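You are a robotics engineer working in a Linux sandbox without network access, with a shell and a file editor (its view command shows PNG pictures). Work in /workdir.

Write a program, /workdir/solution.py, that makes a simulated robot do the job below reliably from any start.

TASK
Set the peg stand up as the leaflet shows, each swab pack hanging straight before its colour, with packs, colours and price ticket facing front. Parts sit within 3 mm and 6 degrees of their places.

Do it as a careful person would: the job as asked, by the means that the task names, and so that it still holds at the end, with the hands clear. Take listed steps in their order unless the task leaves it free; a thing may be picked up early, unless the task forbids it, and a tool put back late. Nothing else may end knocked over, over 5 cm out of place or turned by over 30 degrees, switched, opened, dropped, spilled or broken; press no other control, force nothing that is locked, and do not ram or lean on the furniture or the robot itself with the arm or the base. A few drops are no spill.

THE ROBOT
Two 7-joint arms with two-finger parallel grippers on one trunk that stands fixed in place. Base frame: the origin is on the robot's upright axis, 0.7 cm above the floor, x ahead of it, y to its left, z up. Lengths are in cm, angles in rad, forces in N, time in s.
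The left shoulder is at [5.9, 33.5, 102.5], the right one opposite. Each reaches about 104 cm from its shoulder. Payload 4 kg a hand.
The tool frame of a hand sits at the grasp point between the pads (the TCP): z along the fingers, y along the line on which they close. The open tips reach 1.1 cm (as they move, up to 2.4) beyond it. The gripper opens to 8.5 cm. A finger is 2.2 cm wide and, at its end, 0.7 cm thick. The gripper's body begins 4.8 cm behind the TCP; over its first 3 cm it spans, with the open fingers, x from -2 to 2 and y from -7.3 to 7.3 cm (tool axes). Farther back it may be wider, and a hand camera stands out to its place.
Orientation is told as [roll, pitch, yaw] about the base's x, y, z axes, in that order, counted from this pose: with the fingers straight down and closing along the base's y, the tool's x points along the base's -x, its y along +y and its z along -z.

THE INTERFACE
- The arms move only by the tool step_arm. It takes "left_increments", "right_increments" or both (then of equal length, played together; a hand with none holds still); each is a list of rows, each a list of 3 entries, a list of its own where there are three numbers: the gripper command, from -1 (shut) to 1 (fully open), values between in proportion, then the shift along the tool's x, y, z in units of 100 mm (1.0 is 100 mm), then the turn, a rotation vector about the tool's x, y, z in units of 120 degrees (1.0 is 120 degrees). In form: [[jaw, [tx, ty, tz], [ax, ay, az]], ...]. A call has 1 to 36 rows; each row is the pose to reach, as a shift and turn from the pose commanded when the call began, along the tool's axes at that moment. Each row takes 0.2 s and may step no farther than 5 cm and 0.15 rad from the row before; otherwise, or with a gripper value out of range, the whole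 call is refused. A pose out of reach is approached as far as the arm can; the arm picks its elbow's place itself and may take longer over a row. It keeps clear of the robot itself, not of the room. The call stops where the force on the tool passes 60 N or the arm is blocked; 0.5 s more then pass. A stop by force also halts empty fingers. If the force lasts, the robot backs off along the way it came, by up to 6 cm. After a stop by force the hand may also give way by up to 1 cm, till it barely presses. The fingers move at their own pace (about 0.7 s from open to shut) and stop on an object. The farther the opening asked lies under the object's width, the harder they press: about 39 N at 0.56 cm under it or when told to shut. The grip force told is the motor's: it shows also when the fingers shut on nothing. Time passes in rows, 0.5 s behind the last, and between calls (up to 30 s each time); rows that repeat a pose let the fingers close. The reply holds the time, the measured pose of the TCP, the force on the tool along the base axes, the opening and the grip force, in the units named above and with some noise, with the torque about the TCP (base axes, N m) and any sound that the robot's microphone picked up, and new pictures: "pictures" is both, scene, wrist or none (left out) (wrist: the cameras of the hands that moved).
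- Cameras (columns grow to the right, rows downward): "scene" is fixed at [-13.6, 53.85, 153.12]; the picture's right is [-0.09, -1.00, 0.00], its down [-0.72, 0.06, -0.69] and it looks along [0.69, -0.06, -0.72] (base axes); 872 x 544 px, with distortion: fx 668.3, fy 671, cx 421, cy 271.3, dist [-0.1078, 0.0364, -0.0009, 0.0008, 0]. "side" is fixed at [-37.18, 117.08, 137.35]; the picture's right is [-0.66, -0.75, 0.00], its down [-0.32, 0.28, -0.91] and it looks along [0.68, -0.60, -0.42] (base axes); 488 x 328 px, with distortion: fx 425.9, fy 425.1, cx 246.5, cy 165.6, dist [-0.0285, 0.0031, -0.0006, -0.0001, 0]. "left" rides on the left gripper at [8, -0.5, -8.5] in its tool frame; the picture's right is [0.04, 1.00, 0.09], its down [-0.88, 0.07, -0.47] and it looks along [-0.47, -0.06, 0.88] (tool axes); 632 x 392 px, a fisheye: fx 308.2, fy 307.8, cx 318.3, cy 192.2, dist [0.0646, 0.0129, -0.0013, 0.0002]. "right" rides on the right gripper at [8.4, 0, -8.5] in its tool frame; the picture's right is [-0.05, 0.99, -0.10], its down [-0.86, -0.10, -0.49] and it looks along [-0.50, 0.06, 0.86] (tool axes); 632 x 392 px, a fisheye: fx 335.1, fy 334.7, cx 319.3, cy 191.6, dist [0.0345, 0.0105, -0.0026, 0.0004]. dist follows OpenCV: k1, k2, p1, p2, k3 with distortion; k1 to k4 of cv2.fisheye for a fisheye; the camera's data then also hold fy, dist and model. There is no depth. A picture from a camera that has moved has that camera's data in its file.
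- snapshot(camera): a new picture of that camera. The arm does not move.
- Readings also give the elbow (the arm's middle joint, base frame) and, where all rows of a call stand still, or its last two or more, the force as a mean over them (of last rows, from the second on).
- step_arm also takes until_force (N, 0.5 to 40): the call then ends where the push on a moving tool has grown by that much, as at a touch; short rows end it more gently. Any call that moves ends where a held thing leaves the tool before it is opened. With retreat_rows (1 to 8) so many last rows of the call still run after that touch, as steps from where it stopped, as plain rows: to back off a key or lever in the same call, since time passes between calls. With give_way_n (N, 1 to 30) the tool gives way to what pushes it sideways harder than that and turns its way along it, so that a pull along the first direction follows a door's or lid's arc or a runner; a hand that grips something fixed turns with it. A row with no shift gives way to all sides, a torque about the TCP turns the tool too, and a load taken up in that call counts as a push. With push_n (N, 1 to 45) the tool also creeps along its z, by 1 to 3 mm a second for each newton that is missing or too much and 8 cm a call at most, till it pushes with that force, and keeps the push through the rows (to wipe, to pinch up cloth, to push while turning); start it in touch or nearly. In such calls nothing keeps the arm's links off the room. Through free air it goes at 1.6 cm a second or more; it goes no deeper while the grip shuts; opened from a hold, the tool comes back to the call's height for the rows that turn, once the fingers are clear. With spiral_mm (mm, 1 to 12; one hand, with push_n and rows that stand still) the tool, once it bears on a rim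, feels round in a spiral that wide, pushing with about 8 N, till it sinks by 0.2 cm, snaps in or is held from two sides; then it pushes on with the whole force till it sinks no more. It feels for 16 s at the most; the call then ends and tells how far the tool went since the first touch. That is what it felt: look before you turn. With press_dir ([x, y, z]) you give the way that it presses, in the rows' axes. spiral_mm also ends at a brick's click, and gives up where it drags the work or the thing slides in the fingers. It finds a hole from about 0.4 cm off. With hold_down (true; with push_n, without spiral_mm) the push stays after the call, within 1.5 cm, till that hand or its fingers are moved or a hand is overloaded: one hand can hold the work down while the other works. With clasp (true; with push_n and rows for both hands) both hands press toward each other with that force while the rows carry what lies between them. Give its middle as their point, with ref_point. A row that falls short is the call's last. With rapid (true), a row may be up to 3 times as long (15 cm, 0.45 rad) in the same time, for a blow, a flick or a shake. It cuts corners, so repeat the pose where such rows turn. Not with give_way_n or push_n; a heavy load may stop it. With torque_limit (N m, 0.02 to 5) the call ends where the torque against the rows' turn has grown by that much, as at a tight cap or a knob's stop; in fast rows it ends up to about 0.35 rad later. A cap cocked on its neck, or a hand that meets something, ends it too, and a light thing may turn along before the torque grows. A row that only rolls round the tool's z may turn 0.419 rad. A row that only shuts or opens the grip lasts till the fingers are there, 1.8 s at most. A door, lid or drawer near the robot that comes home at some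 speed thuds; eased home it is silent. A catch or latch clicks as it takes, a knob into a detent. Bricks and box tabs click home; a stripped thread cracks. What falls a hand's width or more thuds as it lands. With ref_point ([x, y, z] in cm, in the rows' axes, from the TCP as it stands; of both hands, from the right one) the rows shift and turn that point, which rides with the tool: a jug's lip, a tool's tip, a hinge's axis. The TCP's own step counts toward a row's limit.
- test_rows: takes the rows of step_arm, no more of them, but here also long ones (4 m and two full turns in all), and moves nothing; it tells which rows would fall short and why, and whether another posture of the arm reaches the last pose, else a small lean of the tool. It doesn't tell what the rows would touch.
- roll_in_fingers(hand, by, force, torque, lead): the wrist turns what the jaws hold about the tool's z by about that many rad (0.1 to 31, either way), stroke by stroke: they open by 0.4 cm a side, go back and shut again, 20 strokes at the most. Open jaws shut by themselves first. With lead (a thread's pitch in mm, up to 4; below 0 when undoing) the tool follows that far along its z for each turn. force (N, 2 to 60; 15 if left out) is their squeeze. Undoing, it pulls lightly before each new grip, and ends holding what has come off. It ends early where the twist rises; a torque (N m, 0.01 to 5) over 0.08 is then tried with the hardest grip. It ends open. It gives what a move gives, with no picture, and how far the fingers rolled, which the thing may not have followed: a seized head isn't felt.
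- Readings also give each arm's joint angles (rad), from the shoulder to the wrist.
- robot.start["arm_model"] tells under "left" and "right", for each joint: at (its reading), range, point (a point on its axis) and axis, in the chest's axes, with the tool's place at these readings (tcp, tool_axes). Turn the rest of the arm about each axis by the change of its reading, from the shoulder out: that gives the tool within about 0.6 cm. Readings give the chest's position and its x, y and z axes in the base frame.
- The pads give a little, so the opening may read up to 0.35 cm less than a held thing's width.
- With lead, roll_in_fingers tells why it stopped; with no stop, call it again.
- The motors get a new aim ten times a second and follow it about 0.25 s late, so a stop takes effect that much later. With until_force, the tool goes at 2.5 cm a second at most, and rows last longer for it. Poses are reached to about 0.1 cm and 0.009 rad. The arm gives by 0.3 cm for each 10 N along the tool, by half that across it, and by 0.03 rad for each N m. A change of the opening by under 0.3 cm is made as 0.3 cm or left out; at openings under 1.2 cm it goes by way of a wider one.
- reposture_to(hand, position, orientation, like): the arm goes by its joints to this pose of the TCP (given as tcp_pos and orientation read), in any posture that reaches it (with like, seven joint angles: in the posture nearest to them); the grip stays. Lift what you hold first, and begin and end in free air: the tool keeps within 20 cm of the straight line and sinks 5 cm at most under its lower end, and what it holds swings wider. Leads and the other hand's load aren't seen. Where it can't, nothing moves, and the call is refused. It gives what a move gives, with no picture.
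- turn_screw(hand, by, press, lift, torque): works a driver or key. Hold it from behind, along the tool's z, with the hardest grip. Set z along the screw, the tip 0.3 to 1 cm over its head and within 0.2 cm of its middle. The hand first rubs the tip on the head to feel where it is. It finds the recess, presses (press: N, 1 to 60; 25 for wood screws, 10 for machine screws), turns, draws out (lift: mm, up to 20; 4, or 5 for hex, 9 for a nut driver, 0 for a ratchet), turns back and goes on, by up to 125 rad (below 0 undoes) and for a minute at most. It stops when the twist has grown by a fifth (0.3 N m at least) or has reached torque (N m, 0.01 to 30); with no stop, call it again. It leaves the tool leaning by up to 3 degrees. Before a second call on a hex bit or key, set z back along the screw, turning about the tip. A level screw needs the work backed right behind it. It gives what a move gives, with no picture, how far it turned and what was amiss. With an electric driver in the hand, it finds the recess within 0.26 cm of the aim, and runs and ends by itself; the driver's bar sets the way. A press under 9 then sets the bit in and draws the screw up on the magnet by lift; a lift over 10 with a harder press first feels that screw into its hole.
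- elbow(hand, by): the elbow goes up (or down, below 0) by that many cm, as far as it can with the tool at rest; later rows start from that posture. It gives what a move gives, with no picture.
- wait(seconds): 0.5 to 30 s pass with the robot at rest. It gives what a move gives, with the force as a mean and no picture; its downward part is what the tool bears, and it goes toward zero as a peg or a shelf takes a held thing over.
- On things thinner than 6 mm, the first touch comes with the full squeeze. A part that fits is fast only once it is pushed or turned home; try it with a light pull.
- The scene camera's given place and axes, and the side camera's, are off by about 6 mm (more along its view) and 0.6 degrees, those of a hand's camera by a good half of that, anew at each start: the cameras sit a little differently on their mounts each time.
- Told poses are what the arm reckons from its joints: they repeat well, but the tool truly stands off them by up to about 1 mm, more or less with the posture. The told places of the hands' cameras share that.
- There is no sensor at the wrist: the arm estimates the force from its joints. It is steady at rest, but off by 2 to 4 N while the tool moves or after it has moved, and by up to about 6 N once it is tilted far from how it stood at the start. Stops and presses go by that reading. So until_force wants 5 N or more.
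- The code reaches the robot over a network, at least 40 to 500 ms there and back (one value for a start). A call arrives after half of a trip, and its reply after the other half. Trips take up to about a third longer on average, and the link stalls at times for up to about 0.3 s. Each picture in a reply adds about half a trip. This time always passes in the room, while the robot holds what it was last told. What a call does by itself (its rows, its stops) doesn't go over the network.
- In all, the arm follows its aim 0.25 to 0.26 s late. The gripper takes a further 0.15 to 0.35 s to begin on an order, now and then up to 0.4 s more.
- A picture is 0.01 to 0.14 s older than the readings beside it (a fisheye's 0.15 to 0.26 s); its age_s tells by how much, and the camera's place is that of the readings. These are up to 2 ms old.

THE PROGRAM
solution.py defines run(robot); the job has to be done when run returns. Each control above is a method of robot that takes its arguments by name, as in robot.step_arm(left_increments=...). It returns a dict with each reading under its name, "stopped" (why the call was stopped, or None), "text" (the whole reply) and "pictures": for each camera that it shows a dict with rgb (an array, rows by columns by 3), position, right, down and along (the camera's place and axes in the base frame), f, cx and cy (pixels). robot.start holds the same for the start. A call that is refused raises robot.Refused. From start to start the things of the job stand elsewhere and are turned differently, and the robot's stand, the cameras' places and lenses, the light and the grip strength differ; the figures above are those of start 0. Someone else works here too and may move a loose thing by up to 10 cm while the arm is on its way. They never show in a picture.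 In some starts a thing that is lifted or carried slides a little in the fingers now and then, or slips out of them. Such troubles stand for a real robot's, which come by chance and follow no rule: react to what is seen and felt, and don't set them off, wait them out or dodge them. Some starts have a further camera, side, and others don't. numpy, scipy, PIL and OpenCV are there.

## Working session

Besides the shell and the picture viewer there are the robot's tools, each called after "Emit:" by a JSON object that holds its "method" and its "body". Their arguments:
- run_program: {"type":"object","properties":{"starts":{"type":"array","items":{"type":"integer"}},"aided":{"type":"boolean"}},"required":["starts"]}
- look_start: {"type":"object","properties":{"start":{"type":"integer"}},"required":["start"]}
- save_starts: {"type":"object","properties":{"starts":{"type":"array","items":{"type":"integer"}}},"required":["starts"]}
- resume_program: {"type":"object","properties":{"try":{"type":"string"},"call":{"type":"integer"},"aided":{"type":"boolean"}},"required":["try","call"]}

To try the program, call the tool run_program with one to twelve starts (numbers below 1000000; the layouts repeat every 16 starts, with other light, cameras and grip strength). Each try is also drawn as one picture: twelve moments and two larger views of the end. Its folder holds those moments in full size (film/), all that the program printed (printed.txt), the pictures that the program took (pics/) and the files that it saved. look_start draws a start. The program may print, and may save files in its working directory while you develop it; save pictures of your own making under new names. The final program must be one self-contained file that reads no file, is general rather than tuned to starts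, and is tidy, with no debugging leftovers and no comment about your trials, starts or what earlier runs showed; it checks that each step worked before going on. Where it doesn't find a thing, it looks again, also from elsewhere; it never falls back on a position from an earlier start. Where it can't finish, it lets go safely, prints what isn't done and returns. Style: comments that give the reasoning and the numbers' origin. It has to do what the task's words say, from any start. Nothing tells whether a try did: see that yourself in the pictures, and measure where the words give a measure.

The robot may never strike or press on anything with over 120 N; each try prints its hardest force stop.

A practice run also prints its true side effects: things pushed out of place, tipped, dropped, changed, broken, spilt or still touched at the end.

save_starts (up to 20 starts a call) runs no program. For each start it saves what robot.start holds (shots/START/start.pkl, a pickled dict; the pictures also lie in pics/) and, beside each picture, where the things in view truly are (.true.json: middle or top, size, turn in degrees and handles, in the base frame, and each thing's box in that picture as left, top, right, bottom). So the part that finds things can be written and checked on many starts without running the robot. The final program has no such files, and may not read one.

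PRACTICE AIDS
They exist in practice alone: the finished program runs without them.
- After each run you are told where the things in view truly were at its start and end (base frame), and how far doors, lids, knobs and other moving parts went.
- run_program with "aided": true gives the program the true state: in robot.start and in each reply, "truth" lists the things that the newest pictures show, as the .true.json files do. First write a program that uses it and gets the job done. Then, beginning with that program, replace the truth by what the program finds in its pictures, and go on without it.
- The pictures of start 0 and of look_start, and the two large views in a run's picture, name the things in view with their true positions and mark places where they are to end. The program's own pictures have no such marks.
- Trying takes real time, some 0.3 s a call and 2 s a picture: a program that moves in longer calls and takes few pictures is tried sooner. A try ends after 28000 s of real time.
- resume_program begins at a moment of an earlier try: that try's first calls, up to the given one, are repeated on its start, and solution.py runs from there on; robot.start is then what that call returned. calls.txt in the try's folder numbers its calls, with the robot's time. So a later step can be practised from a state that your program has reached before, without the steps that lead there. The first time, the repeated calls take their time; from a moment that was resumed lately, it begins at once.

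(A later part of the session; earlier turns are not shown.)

Emit:
{"method": "run_program", "body": {"starts": [98,216,34,213,25,203,206,18], "aided": true}}

```text
start 98: the program ran to its end; ended at 701 s after 394 calls; force stops 0; side effects: none; picture: runs/030_start98/film.png
truly, at the start (base frame, cm): back panel middle [38.3, 74.0, 81.3], turned 136.0 degrees; peg hook middle [28.3, 52.4, 73.9], turned 47.0 degrees; blue swab pack middle [56.8, 32.0, 77.5], turned -44.0 degrees; peg hook middle [26.8, 62.3, 74.7], turned -44.0 degrees; green swab pack middle [69.8, 29.4, 77.5], turned -44.0 degrees; peg hook middle [31.4, 46.3, 72.2], turned -15.0 degrees; orange swab pack middle [66.9, 42.4, 77.5], turned -44.0 degrees; price ticket middle [33.2, 68.8, 74.0], turned 136.0 degrees; stand foot middle [49.2, 50.5, 73.3], turned -44.0 degrees; peg stand board middle [49.2, 50.5, 72.9], turned -44.0 degrees
truly, at the end (base frame, cm): back panel middle [51.5, 52.9, 81.9], turned -44.0 degrees; peg hook middle [54.4, 46.8, 89.5], turned -44.0 degrees; blue swab pack middle [44.7, 55.0, 84.2], turned -44.0 degrees; peg hook middle [49.8, 51.2, 89.5], turned -44.0 degrees; green swab pack middle [49.3, 50.7, 84.1], turned -43.0 degrees; peg hook middle [45.3, 55.6, 89.5], turned -44.0 degrees; orange swab pack middle [53.9, 46.3, 84.1], turned -44.0 degrees; price ticket middle [45.9, 47.1, 75.2], turned -44.0 degrees; stand foot middle [49.2, 50.5, 73.3], turned -44.0 degrees; peg stand board middle [49.2, 50.5, 72.9], turned -44.0 degrees; peg stand leaflet middle [80.7, 57.6, 84.5], turned -39.0 degrees
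blue pack: it is no longer where it was seen
The peg stand is set up.

start 216: the program ran to its end; ended at 634 s after 358 calls; force stops 0; side effects: none; picture: runs/030_start216/film.png
truly, at the start (base frame, cm): back panel middle [34.4, 68.0, 80.7], turned 142.0 degrees; peg hook middle [21.4, 56.1, 73.7], turned 14.0 degrees; blue swab pack middle [56.3, 29.9, 77.1], turned -41.0 degrees; peg hook middle [37.8, 35.7, 72.8], turned -114.0 degrees; green swab pack middle [68.9, 28.0, 77.1], turned -42.0 degrees; peg hook middle [33.0, 47.5, 73.7], turned 18.0 degrees; orange swab pack middle [65.5, 40.4, 77.1], turned -41.0 degrees; price ticket middle [32.2, 65.4, 73.7], turned 139.0 degrees; stand foot middle [48.1, 47.3, 73.1], turned -41.0 degrees; peg stand board middle [48.1, 47.3, 72.7], turned -41.0 degrees
truly, at the end (base frame, cm): back panel middle [50.2, 49.7, 81.3], turned -41.0 degrees; peg hook middle [53.2, 43.9, 88.6], turned -41.0 degrees; blue swab pack middle [43.7, 51.7, 83.5], turned -41.0 degrees; peg hook middle [44.0, 52.1, 88.6], turned -41.0 degrees; green swab pack middle [48.2, 47.4, 83.5], turned -41.0 degrees; peg hook middle [48.7, 47.9, 88.6], turned -41.0 degrees; orange swab pack middle [52.8, 43.4, 83.5], turned -41.0 degrees; price ticket middle [45.1, 44.1, 74.9], turned -41.0 degrees; stand foot middle [48.1, 47.3, 73.1], turned -41.0 degrees; peg stand board middle [48.1, 47.3, 72.7], turned -41.0 degrees; peg stand leaflet middle [80.8, 54.2, 84.3], turned -40.0 degrees
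The peg stand is set up.

start 34: the program ran to its end; ended at 638 s after 338 calls; force stops 0; side effects: none; picture: runs/030_start34/film.png
truly, at the start (base frame, cm): back panel middle [38.3, 74.0, 81.3], turned 136.0 degrees; peg hook middle [28.3, 52.4, 73.9], turned 47.0 degrees; blue swab pack middle [56.7, 32.0, 77.5], turned -44.0 degrees; peg hook middle [26.8, 62.3, 74.7], turned -44.0 degrees; green swab pack middle [69.8, 29.4, 77.5], turned -44.0 degrees; peg hook middle [31.4, 46.3, 72.2], turned -15.0 degrees; orange swab pack middle [66.9, 42.4, 77.5], turned -44.0 degrees; price ticket middle [33.2, 68.8, 74.0], turned 136.0 degrees; stand foot middle [49.2, 50.6, 73.3], turned -44.0 degrees; peg stand board middle [49.2, 50.6, 72.9], turned -44.0 degrees; peg stand leaflet middle [80.6, 57.6, 84.5], turned -39.0 degrees
truly, at the end (base frame, cm): back panel middle [51.5, 52.9, 81.9], turned -44.0 degrees; peg hook middle [54.4, 46.7, 89.5], turned -44.0 degrees; blue swab pack middle [44.8, 55.1, 84.1], turned -44.0 degrees; peg hook middle [49.8, 51.1, 89.5], turned -44.0 degrees; green swab pack middle [49.3, 50.6, 84.1], turned -44.0 degrees; peg hook middle [45.2, 55.6, 89.5], turned -44.0 degrees; orange swab pack middle [53.8, 46.2, 84.1], turned -44.0 degrees; price ticket middle [46.0, 47.2, 75.2], turned -44.0 degrees; stand foot middle [49.2, 50.5, 73.3], turned -44.0 degrees; peg stand board middle [49.2, 50.5, 72.9], turned -44.0 degrees; peg stand leaflet middle [80.6, 57.6, 84.5], turned -39.0 degrees
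The peg stand is set up.

start 213: the program ran to its end; ended at 774 s after 384 calls; force stops 0; side effects: none; picture: runs/030_start213/film.png
truly, at the start (base frame, cm): back panel middle [48.0, 71.9, 82.3], turned 129.0 degrees; peg hook middle [32.4, 72.9, 74.6], turned 24.0 degrees; blue swab pack middle [61.2, 29.7, 78.7], turned -51.0 degrees; peg hook middle [31.1, 51.8, 73.5], turned -73.0 degrees; green swab pack middle [73.5, 25.8, 78.7], turned -51.0 degrees; peg hook middle [63.4, 56.0, 75.2], turned -148.0 degrees; orange swab pack middle [72.1, 38.5, 78.7], turned -51.0 degrees; price ticket middle [42.6, 67.5, 75.3], turned 129.0 degrees; stand foot middle [55.9, 48.2, 74.7], turned -51.0 degrees; peg stand board middle [55.9, 48.2, 74.2], turned -51.0 degrees
truly, at the end (base frame, cm): back panel middle [58.5, 50.2, 82.9], turned -51.0 degrees; peg hook middle [60.6, 43.9, 90.2], turned -51.0 degrees; blue swab pack middle [52.4, 53.1, 85.1], turned -51.0 degrees; peg hook middle [52.8, 53.4, 90.2], turned -51.0 degrees; green swab pack middle [56.3, 48.5, 85.1], turned -51.0 degrees; peg hook middle [56.6, 48.8, 90.2], turned -51.0 degrees; orange swab pack middle [60.2, 43.6, 85.1], turned -51.0 degrees; price ticket middle [52.5, 45.4, 76.4], turned -51.0 degrees; stand foot middle [56.0, 48.2, 74.7], turned -51.0 degrees; peg stand board middle [56.0, 48.2, 74.2], turned -51.0 degrees
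blue pack: the arm stopped in row 10 (left hand): the held thing left the tool; the commanded pose is now the measured one
ticket: the arm did not get over its goal
The peg stand is set up.

start 25: the program ran to its end; ended at 827 s after 404 calls; force stops 0; side effects: none; picture: runs/030_start25/film.png
truly, at the start (base frame, cm): back panel middle [34.0, 75.8, 82.8], turned 140.0 degrees; peg hook middle [14.9, 67.8, 75.5], turned -129.0 degrees; blue swab pack middle [55.1, 35.9, 79.0], turned -40.0 degrees; peg hook middle [42.5, 39.3, 75.5], turned -118.0 degrees; green swab pack middle [68.1, 34.2, 79.0], turned -40.0 degrees; peg hook middle [34.6, 47.2, 75.5], turned 37.0 degrees; orange swab pack middle [64.3, 46.8, 79.0], turned -40.0 degrees; price ticket middle [29.3, 70.4, 75.6], turned 140.0 degrees; stand foot middle [46.3, 53.5, 74.9], turned -40.0 degrees; peg stand board middle [46.3, 53.5, 74.5], turned -40.0 degrees
truly, at the end (base frame, cm): back panel middle [48.5, 56.0, 83.3], turned -40.0 degrees; peg hook middle [42.2, 58.1, 90.9], turned -40.0 degrees; blue swab pack middle [41.7, 57.6, 85.6], turned -40.0 degrees; peg hook middle [51.8, 50.1, 90.9], turned -40.0 degrees; green swab pack middle [46.5, 53.6, 85.6], turned -40.0 degrees; peg hook middle [47.0, 54.1, 90.9], turned -40.0 degrees; orange swab pack middle [51.4, 49.6, 85.6], turned -40.0 degrees; price ticket middle [43.4, 50.0, 76.8], turned -40.0 degrees; stand foot middle [46.4, 53.5, 74.9], turned -40.0 degrees; peg stand board middle [46.3, 53.5, 74.5], turned -40.0 degrees
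hook: the arm stopped in row 9 (left hand): the held thing left the tool; the commanded pose is now the measured one
hook: it is not in the fingers as it was taken
The peg stand is set up.

start 203: the program ran to its end; ended at 657 s after 364 calls; force stops 0; side effects: none; picture: runs/030_start203/film.png
truly, at the start (base frame, cm): back panel middle [32.0, 75.0, 83.2], turned 130.0 degrees; peg hook middle [24.6, 55.2, 75.7], turned 2.0 degrees; blue swab pack middle [52.0, 32.6, 79.4], turned -46.0 degrees; peg hook middle [22.9, 72.4, 75.7], turned -138.0 degrees; green swab pack middle [65.1, 29.4, 79.4], turned -46.0 degrees; peg hook middle [33.3, 46.2, 75.7], turned -91.0 degrees; orange swab pack middle [62.7, 42.8, 79.4], turned -46.0 degrees; price ticket middle [29.4, 70.9, 75.8], turned 134.0 degrees; stand foot middle [44.9, 51.7, 75.1], turned -46.0 degrees; peg stand board middle [44.9, 51.7, 74.7], turned -46.0 degrees
truly, at the end (base frame, cm): back panel middle [47.4, 54.1, 83.8], turned -46.0 degrees; peg hook middle [50.0, 47.7, 91.6], turned -46.0 degrees; blue swab pack middle [40.6, 56.6, 86.1], turned -47.0 degrees; peg hook middle [41.0, 57.1, 91.6], turned -46.0 degrees; green swab pack middle [45.0, 51.9, 86.1], turned -46.0 degrees; peg hook middle [45.6, 52.3, 91.6], turned -46.0 degrees; orange swab pack middle [49.6, 47.3, 86.1], turned -46.0 degrees; price ticket middle [41.6, 48.4, 77.0], turned -46.0 degrees; stand foot middle [44.9, 51.7, 75.1], turned -46.0 degrees; peg stand board middle [44.9, 51.7, 74.7], turned -46.0 degrees; peg stand leaflet middle [80.4, 57.0, 86.2], turned -58.0 degrees
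The peg stand is set up.

start 206: the program ran to its end; ended at 958 s after 497 calls; force stops 0; side effects: none; picture: runs/030_start206/film.png
truly, at the start (base frame, cm): back panel middle [32.7, 71.4, 81.8], turned 139.0 degrees; peg hook middle [9.3, 60.7, 72.8], turned -63.0 degrees; blue swab pack middle [53.3, 32.8, 78.1], turned -42.0 degrees; peg hook middle [29.4, 42.9, 72.8], turned -36.0 degrees; green swab pack middle [66.3, 30.8, 78.1], turned -42.0 degrees; peg hook middle [22.9, 59.7, 74.5], turned 173.0 degrees; orange swab pack middle [62.9, 43.5, 78.1], turned -42.0 degrees; price ticket middle [28.5, 68.3, 74.6], turned 138.0 degrees; stand foot middle [45.0, 50.8, 73.9], turned -42.0 degrees; peg stand board middle [45.0, 50.8, 73.5], turned -42.0 degrees; peg stand leaflet middle [82.0, 62.0, 85.1], turned -24.0 degrees
truly, at the end (base frame, cm): back panel middle [47.3, 53.3, 82.4], turned -42.0 degrees; peg hook middle [41.0, 55.7, 89.9], turned -42.0 degrees; blue swab pack middle [40.5, 55.0, 84.6], turned -42.0 degrees; peg hook middle [45.7, 51.5, 89.9], turned -42.0 degrees; green swab pack middle [45.2, 50.9, 84.6], turned -41.0 degrees; peg hook middle [50.3, 47.3, 89.9], turned -42.0 degrees; orange swab pack middle [49.8, 46.7, 84.6], turned -41.0 degrees; price ticket middle [42.0, 47.4, 75.8], turned -42.0 degrees; stand foot middle [45.1, 50.8, 73.9], turned -42.0 degrees; peg stand board middle [45.0, 50.8, 73.5], turned -42.0 degrees
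hook: the arm stopped in row 8 (left hand): the held thing left the tool; the commanded pose is now the measured one
hook: the arm stopped in row 13 (left hand): the held thing left the tool; the commanded pose is now the measured one
hook: the arm stopped in row 13 (left hand): the held thing left the tool; the commanded pose is now the measured one
hook: it is not in the fingers as it was taken
The peg stand is set up.

start 18: the program ran to its end; ended at 583 s after 339 calls; force stops 0; side effects: none; picture: runs/030_start18/film.png
truly, at the start (base frame, cm): back panel middle [38.3, 74.0, 81.3], turned 136.0 degrees; peg hook middle [28.3, 52.4, 73.9], turned 47.0 degrees; blue swab pack middle [56.7, 32.0, 77.5], turned -44.0 degrees; peg hook middle [26.8, 62.3, 74.7], turned -44.0 degrees; green swab pack middle [69.8, 29.4, 77.5], turned -44.0 degrees; peg hook middle [31.4, 46.3, 72.2], turned -15.0 degrees; orange swab pack middle [66.9, 42.4, 77.5], turned -44.0 degrees; price ticket middle [33.2, 68.8, 74.0], turned 136.0 degrees; stand foot middle [49.2, 50.6, 73.3], turned -44.0 degrees; peg stand board middle [49.2, 50.6, 72.9], turned -44.0 degrees
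truly, at the end (base frame, cm): back panel middle [51.5, 53.0, 81.9], turned -44.0 degrees; peg hook middle [54.3, 46.8, 89.5], turned -44.0 degrees; blue swab pack middle [44.7, 55.2, 84.1], turned -44.0 degrees; peg hook middle [49.8, 51.2, 89.5], turned -44.0 degrees; green swab pack middle [49.3, 50.7, 84.1], turned -45.0 degrees; peg hook middle [45.2, 55.7, 89.5], turned -44.0 degrees; orange swab pack middle [53.9, 46.3, 84.1], turned -45.0 degrees; price ticket middle [45.9, 47.2, 75.2], turned -45.0 degrees; stand foot middle [49.2, 50.5, 73.3], turned -44.0 degrees; peg stand board middle [49.1, 50.5, 72.9], turned -44.0 degrees; peg stand leaflet middle [80.6, 57.6, 84.5], turned -39.0 degrees
The peg stand is set up.
```

```bash
cd /workdir/tmp; cp -r ../src ../src_030; python3 fin.py '030*' | cut -c1-200; grep -h "\] hole" ../runs/030*/dbg.txt | awk '{printf "%s/%s/%s ", $4,$5,$6}'; echo; grep -h -B3 "short" ../runs/030_start213/dbg.txt | cut -c1-300; grep -B6 "no longer" ../runs/030_start98/dbg.txt | cut -c1-220; cat fin.py
```

```text
030_start18  ba(-1,0,1;y0 t0) ho(-1,-1,0;y0 t3) ho(-1,0,0;y0 t3) ho(-1,0,0;y0 t3) bl(-1,0,-1;y0 t5) gr(-1,0,-1;y-1 t5) or(-1,1,-1;y-1 t5) pr(0,0,0;y-1 t0) 
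       pa:T0.1e ho:e ho:e ho:e pa: bl:tt gr:tt or:tt ti:T0.2e pa: bl: gr: or:
030_start203  ba(0,0,0;y0 t0) ho(-1,-1,-1;y0 t3) ho(1,-1,-1;y0 t3) ho(-1,-1,-1;y0 t3) bl(0,0,-1;y-1 t5) gr(-1,0,-1;y0 t5) or(-1,1,-1;y0 t5) pr(1,1,-1;y0 t0) 
       pa:T-0.0e ho:e ho:e ho:e pa: bl:tt gr:tt or:tt ti:T-0.1e pa: bl: gr: or:
030_start206  ba(0,0,1;y0 t0) ho(0,-1,-1;y0 t3) ho(0,0,-1;y0 t3) ho(-1,-1,-1;y0 t3) bl(1,-2,-1;y0 t5) gr(0,-1,-1;y1 t5) or(-1,-1,-1;y1 t5) pr(0,0,0;y0 t0) 
       pa:T0.0e ho:e ho:R! ho:e ho:! ho:RR! ho:R! ho:e pa: bl:ttA bl: gr:tt or:tt ti:T0.1e pa: ho: ho: bl: gr: or:
030_start213  ba(0,-1,-1;y0 t0) ho(1,-1,-3;y0 t3) ho(-1,-1,-3;y0 t3) ho(0,-1,-3;y0 t3) bl(1,1,-2;y0 t5) gr(0,2,-2;y0 t5) or(0,1,-2;y0 t5) pr(0,0,-2;y0 t0) 
       pa:T-0.1e ho:e ho:e ho:e pa: bl:! bl:tt gr:tt or:tt ti:! ti:T-0.0e pa: bl: gr: or:
030_start216  ba(0,-1,-1;y0 t0) ho(0,0,-4;y0 t3) ho(1,-1,-4;y0 t3) ho(-2,-1,-4;y0 t3) bl(0,2,-2;y0 t5) gr(0,-1,-2;y0 t5) or(-1,-1,-2;y0 t5) pr(-1,2,-1;y0 t4) 
       pa:T-0.1e ho:e ho:e ho:e pa: bl:tt gr:ttA gr: or:tt ti:T-0.2e pa: bl: gr: or:
030_start25  ba(0,-1,0;y0 t0) ho(1,-2,-1;y0 t3) ho(1,-1,-1;y0 t3) ho(0,-1,-1;y0 t3) bl(1,-1,-1;y0 t5) gr(0,-1,-1;y0 t5) or(0,0,-1;y0 t5) pr(0,0,0;y0 t0) 
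       pa:T0.1e ho:e ho:e ho:! ho:! ho:Re pa: bl:tt gr:tt or:tt ti:T0.0e pa: ho: ho: bl: gr: or:
030_start34  ba(0,-1,1;y1 t0) ho(-1,-1,0;y1 t3) ho(0,-1,0;y1 t3) ho(0,0,0;y1 t3) bl(0,0,-1;y1 t5) gr(0,-1,-1;y1 t5) or(-1,-1,-1;y1 t5) pr(0,0,0;y1 t0) 
       pa:T-0.1e ho:e ho:e ho:e pa: bl:tt gr:tt or:tt ti:T0.0e pa: bl: gr: or:
030_start98  ba(0,-1,1;y0 t0) ho(0,-1,0;y0 t3) ho(-1,0,0;y0 t3) ho(-1,0,0;y0 t3) bl(0,-2,0;y0 t5) gr(-1,0,-1;y1 t5) or(-1,1,-1;y0 t5) pr(0,-1,0;y0 t4) 
       pa:T0.1e ho:e ho:e ho:be pa: bl:tt gr:tt or:tt ti:T-0.0e pa: bl: gr: or:A or: pa: bl:A! bl: gr: or:
-0.032/0.001/0.976 -0.041/0.002/1.171 -0.059/0.001/1.032 -0.069/0.003/1.108 -0.025/0.0/1.016 -0.072/0.001/1.132 0.051/0.004/0.929 0.036/0.003/1.189 0.088/0.001/0.969 0.066/0.005/1.181 0.086/0.023/1.048 -0.003/0.003/1.157 -0.039/0.001/1.08 -0.096/0.013/1.007 -0.114/0.003/1.03 -0.161/0.003/1.076 -0.132/0.002/1.011 -0.097/0.007/1.12 -0.077/0.016/1.035 0.015/0.011/0.974 -0.095/0.002/1.022 0.008/0.004/0.984 -0.202/0.005/1.08 0.036/0.017/0.968 -0.024/0.002/0.97 -0.272/0.006/1.087 -0.05/0.005/0.958 -0.329/0.001/1.141 -0.08/0.004/0.947 -0.055/0.003/1.144 -0.006/0.001/0.99 -0.044/0.004/1.076 0.011/0.004/0.935 -0.043/0.001/1.12 0.058/0.004/1.158 -0.003/0.001/0.986 -0.063/0.003/0.94 -0.029/0.001/1.186 -0.091/0.007/1.064 -0.101/0.003/1.144 -0.064/0.002/0.985 -0.142/0.002/1.062 -0.132/0.001/0.912 -0.11/0.001/1.15 -0.067/0.001/0.94 0.017/0.001/1.142 -0.038/0.006/1.057 -0.244/0.006/0.952 
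[327 651s] #94 hover ticket m1.00 [-23.31   1.89   0.02] [   0.     0.4 -179.9] 0.941 [0.743] 2.0 [ 0.018  0.015 -0.001] ERR [0.06 0.04 0.03] yaw 129/129.0 tilt 0/0
[329 655s] gripped 0.29 0.282 [-0.6 -0.3 -0.8]
[331 657s] #95 load ticket m0.94 [-23.27   1.86   2.98] [  0.6  -0.4 179.9] [0.03 0.   0.04] [-0.  -0.5  0.1] 0 0.29 ERR [ 0.05 -0.06 -0.01] yaw 129/129.0 tilt 0/0
[333 669s] short [ 6.576 -7.436 34.61 ] [0.703 0.873 0.925] [-0.013 -0.08   0.125] [ 0.489  1.016  1.096  0.733 -0.01   2.051 -1.693] None
[371 667s] CHECKPOINT s8 cpu 56
[371 667s] ===== blue pack 0
[375 676s] #115 base hook m1.00 [-6.36  3.38 15.63] [3.2 0.  0.2] 0.689 ERR [-0.01 -0.1  -0.12] yaw -44/-44.0 tilt 3/3
[375 676s] #116 review blue pack m1.00 [-6.33  1.17  6.6 ] [ 5.2 -0.2  1.4] 0.344 [0.188] [ 0.   -0.21  0.01] [ 0.2 -0.1  1.4] ERR [ 0.03 -0.14 -0.23] yaw -43/-44.0 tilt 5/5
[375 676s] AGAIN
[378 680s] #117 hover blue pack m1.00 [-6.35  1.17  6.6 ] [ 5.2 -0.2  1.3] 0.217 [0.215] 0.8 [-0.008  0.018  0.003] ERR [ 0.01 -0.13 -0.23] yaw -43/-44.0 tilt 5/5
[378 680s] TROUBLE blue pack it is no longer where it was seen
# fin.py glob : final true offsets from nominal (board axes, cm) + digest of the log
import sys,pickle,glob,re,numpy as np
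np.set_printoptions(precision=2,suppress=True,linewidth=200)
for d in sorted(glob.glob('/workdir/runs/'+sys.argv[1])):
    st,_,k,*_=pickle.load(open(d+'/cp_end.pkl','rb')); B=st['board'].copy(); L=pickle.load(open(d+'/log.pkl','rb')); T={}
    for e in L:
        for t in e['truth']:
            if t['name']=='stand foot': B[:3,3]=np.array(t['centre'])-(0,0,1.3*k)
            x=((np.array(t['centre'])-B[:3,3])@B[:3,:3])
            if t['name']!='peg hook': T[t['name']]=t
            elif x[2]>15 and e is not None and 'review' in e['tag']: T['hook%d'%round(x[0]/6.3)]=t
    s=''
    for n,nom in (('back panel',(0,3.5,10.1)),('hook-1',(-6.6,1,18.1)),('hook0',(0,1,18.1)),('hook1',(6.6,1,18.1)),('blue swab pack',0),('green swab pack',0),('orange swab pack',0),('price ticket',(0,-4.8,3.3))):
        if n not in T: continue
        x=(np.array(T[n]['centre'])-B[:3,3])@B[:3,:3]; nom=nom or (6.6*np.clip(round(x[0]/6.3),-1,1),.24,12.57); o=x-np.array(nom)*k
        yaw=(T[n]['yaw']-np.degrees(np.arctan2(B[1,0],B[0,0]))+180)%360-180
        s+=' %s'%n[:2]+('--' if abs(o).max()>3 else '(%.0f,%.0f,%.0f;y%.0f t%s)'%(*(o*10).round()+0,round(yaw)+0,T[n]['tilt']))
    txt=open(d+'/dbg.txt').read(); g=''
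    for l in txt.split('\n'):
        w=l.split()[2:]
        if not w: continue
        if w[0]=='=====': g+=' '+w[1][:2]+':'
        elif w[0] in('blocked','entered'): g+=w[0][0]
        elif w[0]=='tap': g+='T%.1f'%float(w[1])
        elif w[0]=='thread': g+='t' if w[1]=='True' else 'x'
        elif w[0]=='AGAIN': g+='A'
        elif w[0]=='TROUBLE': g+='!'
        elif w[0]=='chosen' and w[3]!='None': g+='R'
    print(d.split('/')[-1],s,'\n     ',g)
```

```bash
cd /workdir/tmp; sed -i "s|    for e in L:\n        for t in e\['truth'\]:|&|; s|^    for e in L:$|    k=next((t['size'][0]/74 for e in L for t in e['truth'] if 'board' in t['name']),k)\n    for e in L:|" fin.py; python3 fin.py '030_start21*' | cut -c1-200; for s in 206 25; do grep "=====\|TROUBLE\|chosen\|gripped\|load hook\|found hook\|left the" ../runs/030_start$s/dbg.txt | grep -v ">>" | awk '/===== hook/{h=1} /===== panel/{h=0} h' | sed 's/ERR.*yaw/yaw/; s/\[\[.*\]\]/rest/' | cut -c1-150 | tail -n +8 | head -44; echo; done
```

```text
030_start213  ba(0,-1,0;y0 t0) ho(1,-1,-2;y0 t3) ho(-1,-1,-2;y0 t3) ho(1,-1,-2;y0 t3) bl(1,1,-1;y0 t5) gr(0,2,-1;y0 t5) or(1,1,-1;y0 t5) pr(0,0,-2;y0 t0) 
       pa:T-0.1e ho:e ho:e ho:e pa: bl:! bl:tt gr:tt or:tt ti:! ti:T-0.0e pa: bl: gr: or:
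030_start216  ba(0,-1,0;y0 t0) ho(-1,0,-1;y0 t3) ho(1,-1,-1;y0 t3) ho(-1,-1,-1;y0 t3) bl(-1,2,-1;y0 t5) gr(0,-1,-1;y0 t5) or(0,-1,-1;y0 t5) pr(-1,1,-1;y0 t4) 
       pa:T-0.1e ho:e ho:e ho:e pa: bl:tt gr:ttA gr: or:tt ti:T-0.2e pa: bl: gr: or:
[86 158s] #22 load hook m0.57 [-7.1   3.33 19.8 ] [ 0.1 19.8 -0.3] [0.53 0.05 0.89] [0.  2.8 0. ] 1 1.81 yaw -42/-42.0 tilt 20/20
[92 169s] #24 load hook m0.59 [-6.27  3.46 15.66] [-0.   0.9 -0.3] [0.44 0.05 0.95] [0.  3.8 0.1] 1 1.81 yaw -42/-42.0 tilt 1/0
[101 192s] ===== hook 0
[109 215s] #27 found hook m0.47 [ -8.95 -14.82  -0.04] [ 74.9 -65.9  74.8] 0.854 [0.47, 0.16, 0.15] yaw -164/-36.0 tilt 90/90
[109 215s] chosen 12 11.204 rest
[114 229s] gripped 1.81 1.803 [ 1.1 -2.7  2. ]
[116 231s] #29 load hook m0.35 [ -9.01 -14.86   2.44] [ 74.9 -65.8  74.8] [0.32 0.04 0.57] [-0.   0.2  0.1] 2 1.81 yaw -159/-2.0 tilt 90/90
[119 241s] #30 load hook m0.73 [-41.99  -2.69   4.11] [ 34.2 -82.5  35.8] [0.2  0.07 0.03] [ 0.1 -1.9 -0.1] 0 1.81 yaw 4/-28.0 tilt 87/89
[128 257s] #31 found hook m0.31 [-41.98  -2.61   0.15] [ 35.4 -83.7  34.8] 0.693 [0.31, 0.15, 0.13] yaw -37/-123.0 tilt 89/90
[128 257s] chosen 2 3.504 None
[133 267s] gripped 1.81 1.803 [-2.3  3.1  1.7]
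[135 269s] #33 load hook m0.69 [-41.88  -2.46   3.18] [ 35.7 -85.3  34.6] [-0.01  0.04  0.08] [ 0.  -1.6 -0. ] 0 1.81 yaw -140/-33.0 tilt 91/90
[136 271s] TROUBLE hook the arm stopped in row 8 (left hand): the held thing left the tool; the commanded pose is now the measured one
[138 274s] ===== hook 1
[144 285s] #34 found hook m0.37 [-46.45  -4.47   0.1 ] [-9.5 89.4 10.3] 0.71 [0.37, 0.13, 0.1] yaw 37/97.0 tilt 90/90
[144 285s] chosen 16 3.722 None
[149 297s] gripped 1.81 1.803 [-2.5 -2.6  2.5]
[151 299s] #36 load hook m0.83 [-46.48  -4.55   2.97] [-9.6 89.2 10.4] [-0.05  0.02  0.11] [ 0.  -0.2 -0. ] 0 1.81 yaw 12/-11.0 tilt 90/90
[155 309s] #37 load hook m0.78 [-0.9   0.4  21.69] [-0.1 18.5 -0.2] [-0.02  0.02  0.08] [-0.   0.7  0.1] 0 1.81 yaw -42/-43.0 tilt 18/18
[158 310s] #38 load hook m0.80 [-0.8   3.42 20.02] [-0.3 17.7 -0.2] [-0.    0.03  0.07] [-0.   0.6  0.1] 0 1.81 yaw -42/-43.0 tilt 18/17
[164 321s] #40 load hook m0.87 [ 0.13  3.44 15.69] [-0.4 -2.3 -0.1] [-0.09  0.    0.04] [-0. -1. -0.] 0 1.81 yaw -42/-42.0 tilt 2/1
[172 339s] ===== hook 0
[179 358s] #43 found hook m0.32 [-21.13 -10.06   0.05] [   1.1    1.3 -144.3] 0.718 [0.32] yaw 174/173.0 tilt 1/0
[179 358s] chosen 7 2.284 None
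[184 368s] gripped 1.81 1.803 [-1.   0.1  2. ]
[186 370s] #45 load hook m0.72 [-21.08 -10.06   3.09] [   1.9    1.5 -144.5] [-0.11 -0.01  0.2 ] [ 0.  -1.1  0. ] 0 1.81 yaw 174/174.0 tilt 2/0
[187 373s] TROUBLE hook the arm stopped in row 13 (left hand): the held thing left the tool; the commanded pose is now the measured one
[189 376s] ===== hook 1
[195 390s] #46 found hook m0.18 [-17.76  -9.92   1.01] [-90.2   1.   -1.8] 0.655 [0.18, 0.12, 0.12] yaw -44/136.0 tilt 90/90
[195 390s] chosen 0 inf None
[200 407s] gripped 0.48 0.48 [0.1 2.4 0.7]
[202 409s] #48 load hook m0.33 [-17.47 -10.04   4.04] [-90.3   0.   -2.9] [-0.07 -0.01  0.1 ] [-0.  -1.5  0. ] 0 0.48 yaw -44/133.0 tilt 90/89
[204 410s] #49 load hook m0.32 [-23.97 -11.4    4.38] [-90.    0.1   0.1] [-0.05 -0.01  0.11] [-0.  -1.2  0. ] 0 0.48 yaw -42/135.0 tilt 90/89
[213 430s] #50 found hook m0.19 [-24.09 -12.67   0.93] [-90.4   4.4  -0.8] 0.667 [0.19, 0.15, 0.13] yaw -45/135.0 tilt 91/90
[213 430s] chosen 31 6.09 rest
[220 453s] gripped 1.96 1.918 [-2.3 -2.5  3.9]
[222 455s] #52 load hook m0.63 [-24.05 -12.75   3.97] [-93.4   4.3  -0.7] [-0.16 -0.02 -0.05] [ 0.   2.9 -0. ] 0 1.96 yaw -45/136.0 tilt 93/90
[224 461s] #53 load hook m0.45 [-43.02  -3.82   2.58] [  2.9  -3.1 -90. ] [-0.05  0.02 -0.02] [-0.  -0.9  0. ] 0 1.96 yaw -132/46.0 tilt 4/176
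[233 478s] #54 found hook m0.54 [-43.24  -3.92   2.77] [-127.6 -126.5    1.3] 0.886 [0.54, 0.14, 0.1] yaw 48/47.0 tilt 179/180
[233 478s] chosen 32 9.186 rest
[238 492s] gripped 1.92 1.918 [ 0.1  3.6 -1.2]
[240 494s] #56 load hook m0.63 [-43.27  -3.79   5.77] [127.6 126.6  -0.3] [ 0.03  0.07 -0.05] [-0.1 -1.3  0. ] 0 1.92 yaw 48/48.0 tilt 180/180
[241 497s] TROUBLE hook the arm stopped in row 13 (left hand): the held thing left the tool; the commanded pose is now the measured one
[243 500s] ===== hook 2

[89 195s] #23 load hook m0.54 [-6.18  3.36 15.42] [ 0.1 -1.1 -0.2] [0.02 0.   0.16] [-0.  -0.8 -0. ] 0 1.8 yaw -40/-41.0 tilt 1/0
[96 213s] ===== hook 0
[104 233s] #26 found hook m0.21 [ -7.14 -11.89  -0.01] [-0.  -0.6 75.8] 0.655 [0.21, 0.19, 0.08] yaw 36/37.0 tilt 1/0
[104 233s] chosen 0 2.361 None
[111 254s] gripped 1.8 1.802 [-3.4  0.9 -0.1]
[113 256s] #28 load hook m0.70 [ -7.08 -11.92   3.01] [-0.2 -0.6 76.1] [-0.02  0.02  0.03] [-0.   0.2  0. ] 0 1.8 yaw 36/36.0 tilt 1/0
[117 268s] #29 load hook m0.71 [-0.76  0.32 21.58] [-0.2 16.6  0.2] [ 0.07 -0.02  0.03] [ 0.  -0.9 -0.1] 0 1.8 yaw -40/-40.0 tilt 17/18
[120 271s] #30 load hook m0.54 [-0.75  3.37 19.88] [-0.  17.7  0. ] [ 0.07 -0.02  0.01] [ 0.  -0.9 -0. ] 0 1.8 yaw -40/-40.0 tilt 18/19
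[126 283s] #32 load hook m0.54 [-0.02  3.41 15.45] [ 0.4 -0.3  0.1] [ 0.09 -0.01  0.01] [ 0.  -1.1  0. ] 0 1.8 yaw -40/-40.0 tilt 0/1
[133 301s] ===== hook 0
[139 314s] #35 found hook m0.30 [  8.58 -12.87  -0.02] [ -0.6   0.6 -79.3] 0.725 [0.3, 0.11] yaw -119/-118.0 tilt 1/0
[139 314s] chosen 0 0.918 None
[144 327s] gripped 1.8 1.802 [-4.  -1.4  0.1]
[146 329s] #37 load hook m0.59 [  8.57 -12.86   3.02] [ -0.9  -0.2 -78.9] [ 0.2  -0.01  0.04] [ 0.  -0.4 -0. ] 0 1.8 yaw -119/-119.0 tilt 1/0
[147 332s] TROUBLE hook the arm stopped in row 9 (left hand): the held thing left the tool; the commanded pose is now the measured one
[149 335s] ===== hook 1
[155 343s] #38 found hook m0.21 [ 5.34 -8.43  1.02] [-24.1 -88.4 -24.1] 0.617 [0.21, 0.14, 0.09] yaw 124/94.0 tilt 91/90
[161 354s] #39 found hook m0.16 [ 5.36 -8.41  1.24] [-25.9 -91.7 -24. ] 0.56 [0.16, 0.13, 0.07] yaw 108/94.0 tilt 94/90
[161 354s] chosen 0 inf None
[167 374s] gripped 0.49 0.48 [-2.3 -0.5  0.1]
[169 376s] #41 load hook m0.15 [ 5.46 -8.15  4.46] [-23.9 -92.3 -26. ] [ 0.15 -0.03 -0.13] [ 0.   2.6 -0. ] 0 0.49 yaw 140/82.0 tilt 94/90
[169 376s] TROUBLE hook it is not in the fingers as it was taken
[173 386s] #42 load hook m0.21 [-42.06  -2.49   3.9 ] [ 36.8 -83.9  33.6] [ 0.11 -0.03 -0.16] [ 0.   2.1 -0. ] 0 0.49 yaw -82/3.0 tilt 90/86
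[176 395s] ===== hook 2
[182 402s] #43 found hook m0.16 [-42.09  -2.66   0.1 ] [ 39.7 -82.8  38.4] 0.511 [0.16] yaw -59/-116.0 tilt 90/90
[182 402s] chosen 9 5.469 rest
[187 415s] gripped 1.8 1.802 [-1.9 -1.3  1.8]
[189 417s] #45 load hook m0.78 [-41.99  -2.65   3.09] [ 39.4 -82.6  38.5] [ 0.1  -0.07  0.14] [ 0.  -0.3  0. ] 0 1.8 yaw -42/-91.0 tilt 89/90
[191 424s] #46 load hook m0.63 [-43.01  -3.81   2.68] [ -0.2   0.3 179.8] [-0.01 -0.05  0.13] [-0.  -0.4  0. ] 0 1.8 yaw 140/141.0 tilt 0/1
[200 440s] #47 found hook m0.32 [-43.33  -3.83  -0.77] [  -0.8   -0.4 -179. ] 0.759 [0.32, 0.08, 0.06] yaw 141/140.0 tilt 1/0
[200 440s] chosen 7 0.675 None
[205 452s] gripped 1.8 1.802 [-2.6 -0.6  1.1]
[207 454s] #49 load hook m0.69 [-43.21  -3.85   2.2 ] [   2.6   -0.2 -179. ] [ 0.06 -0.04  0.04] [-0.  -2.2  0.1] 0 1.8 yaw 141/141.0 tilt 2/0
[210 463s] #50 load hook m0.61 [ 7.36  0.33 20.52] [ -0.3 -17.9   0.2] [-0.09 -0.01  0.99] [-0.1 -2.1  0.1] 3 1.8 yaw -40/-40.0 tilt 18/18
[213 465s] #51 load hook m0.62 [ 7.17  3.35 19.78] [ -0.3 -17.5   0.1] [-0.09 -0.04  0.98] [-0.  -2.4  0.1] 1 1.8 yaw -40/-40.0 tilt 18/18
[219 477s] #53 load hook m0.58 [ 6.27  3.52 15.28] [-0.1  1.4  0.2] [-0.08 -0.05  1.07] [-0.  -3.7  0.1] 1 1.8 yaw -40/-40.0 tilt 1/0
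[382 780s] ===== hook 0
[386 790s] ===== hook 0
[390 803s] ===== blue pack 0
[394 812s] ===== green pack 0
[398 818s] ===== orange pack 0
```

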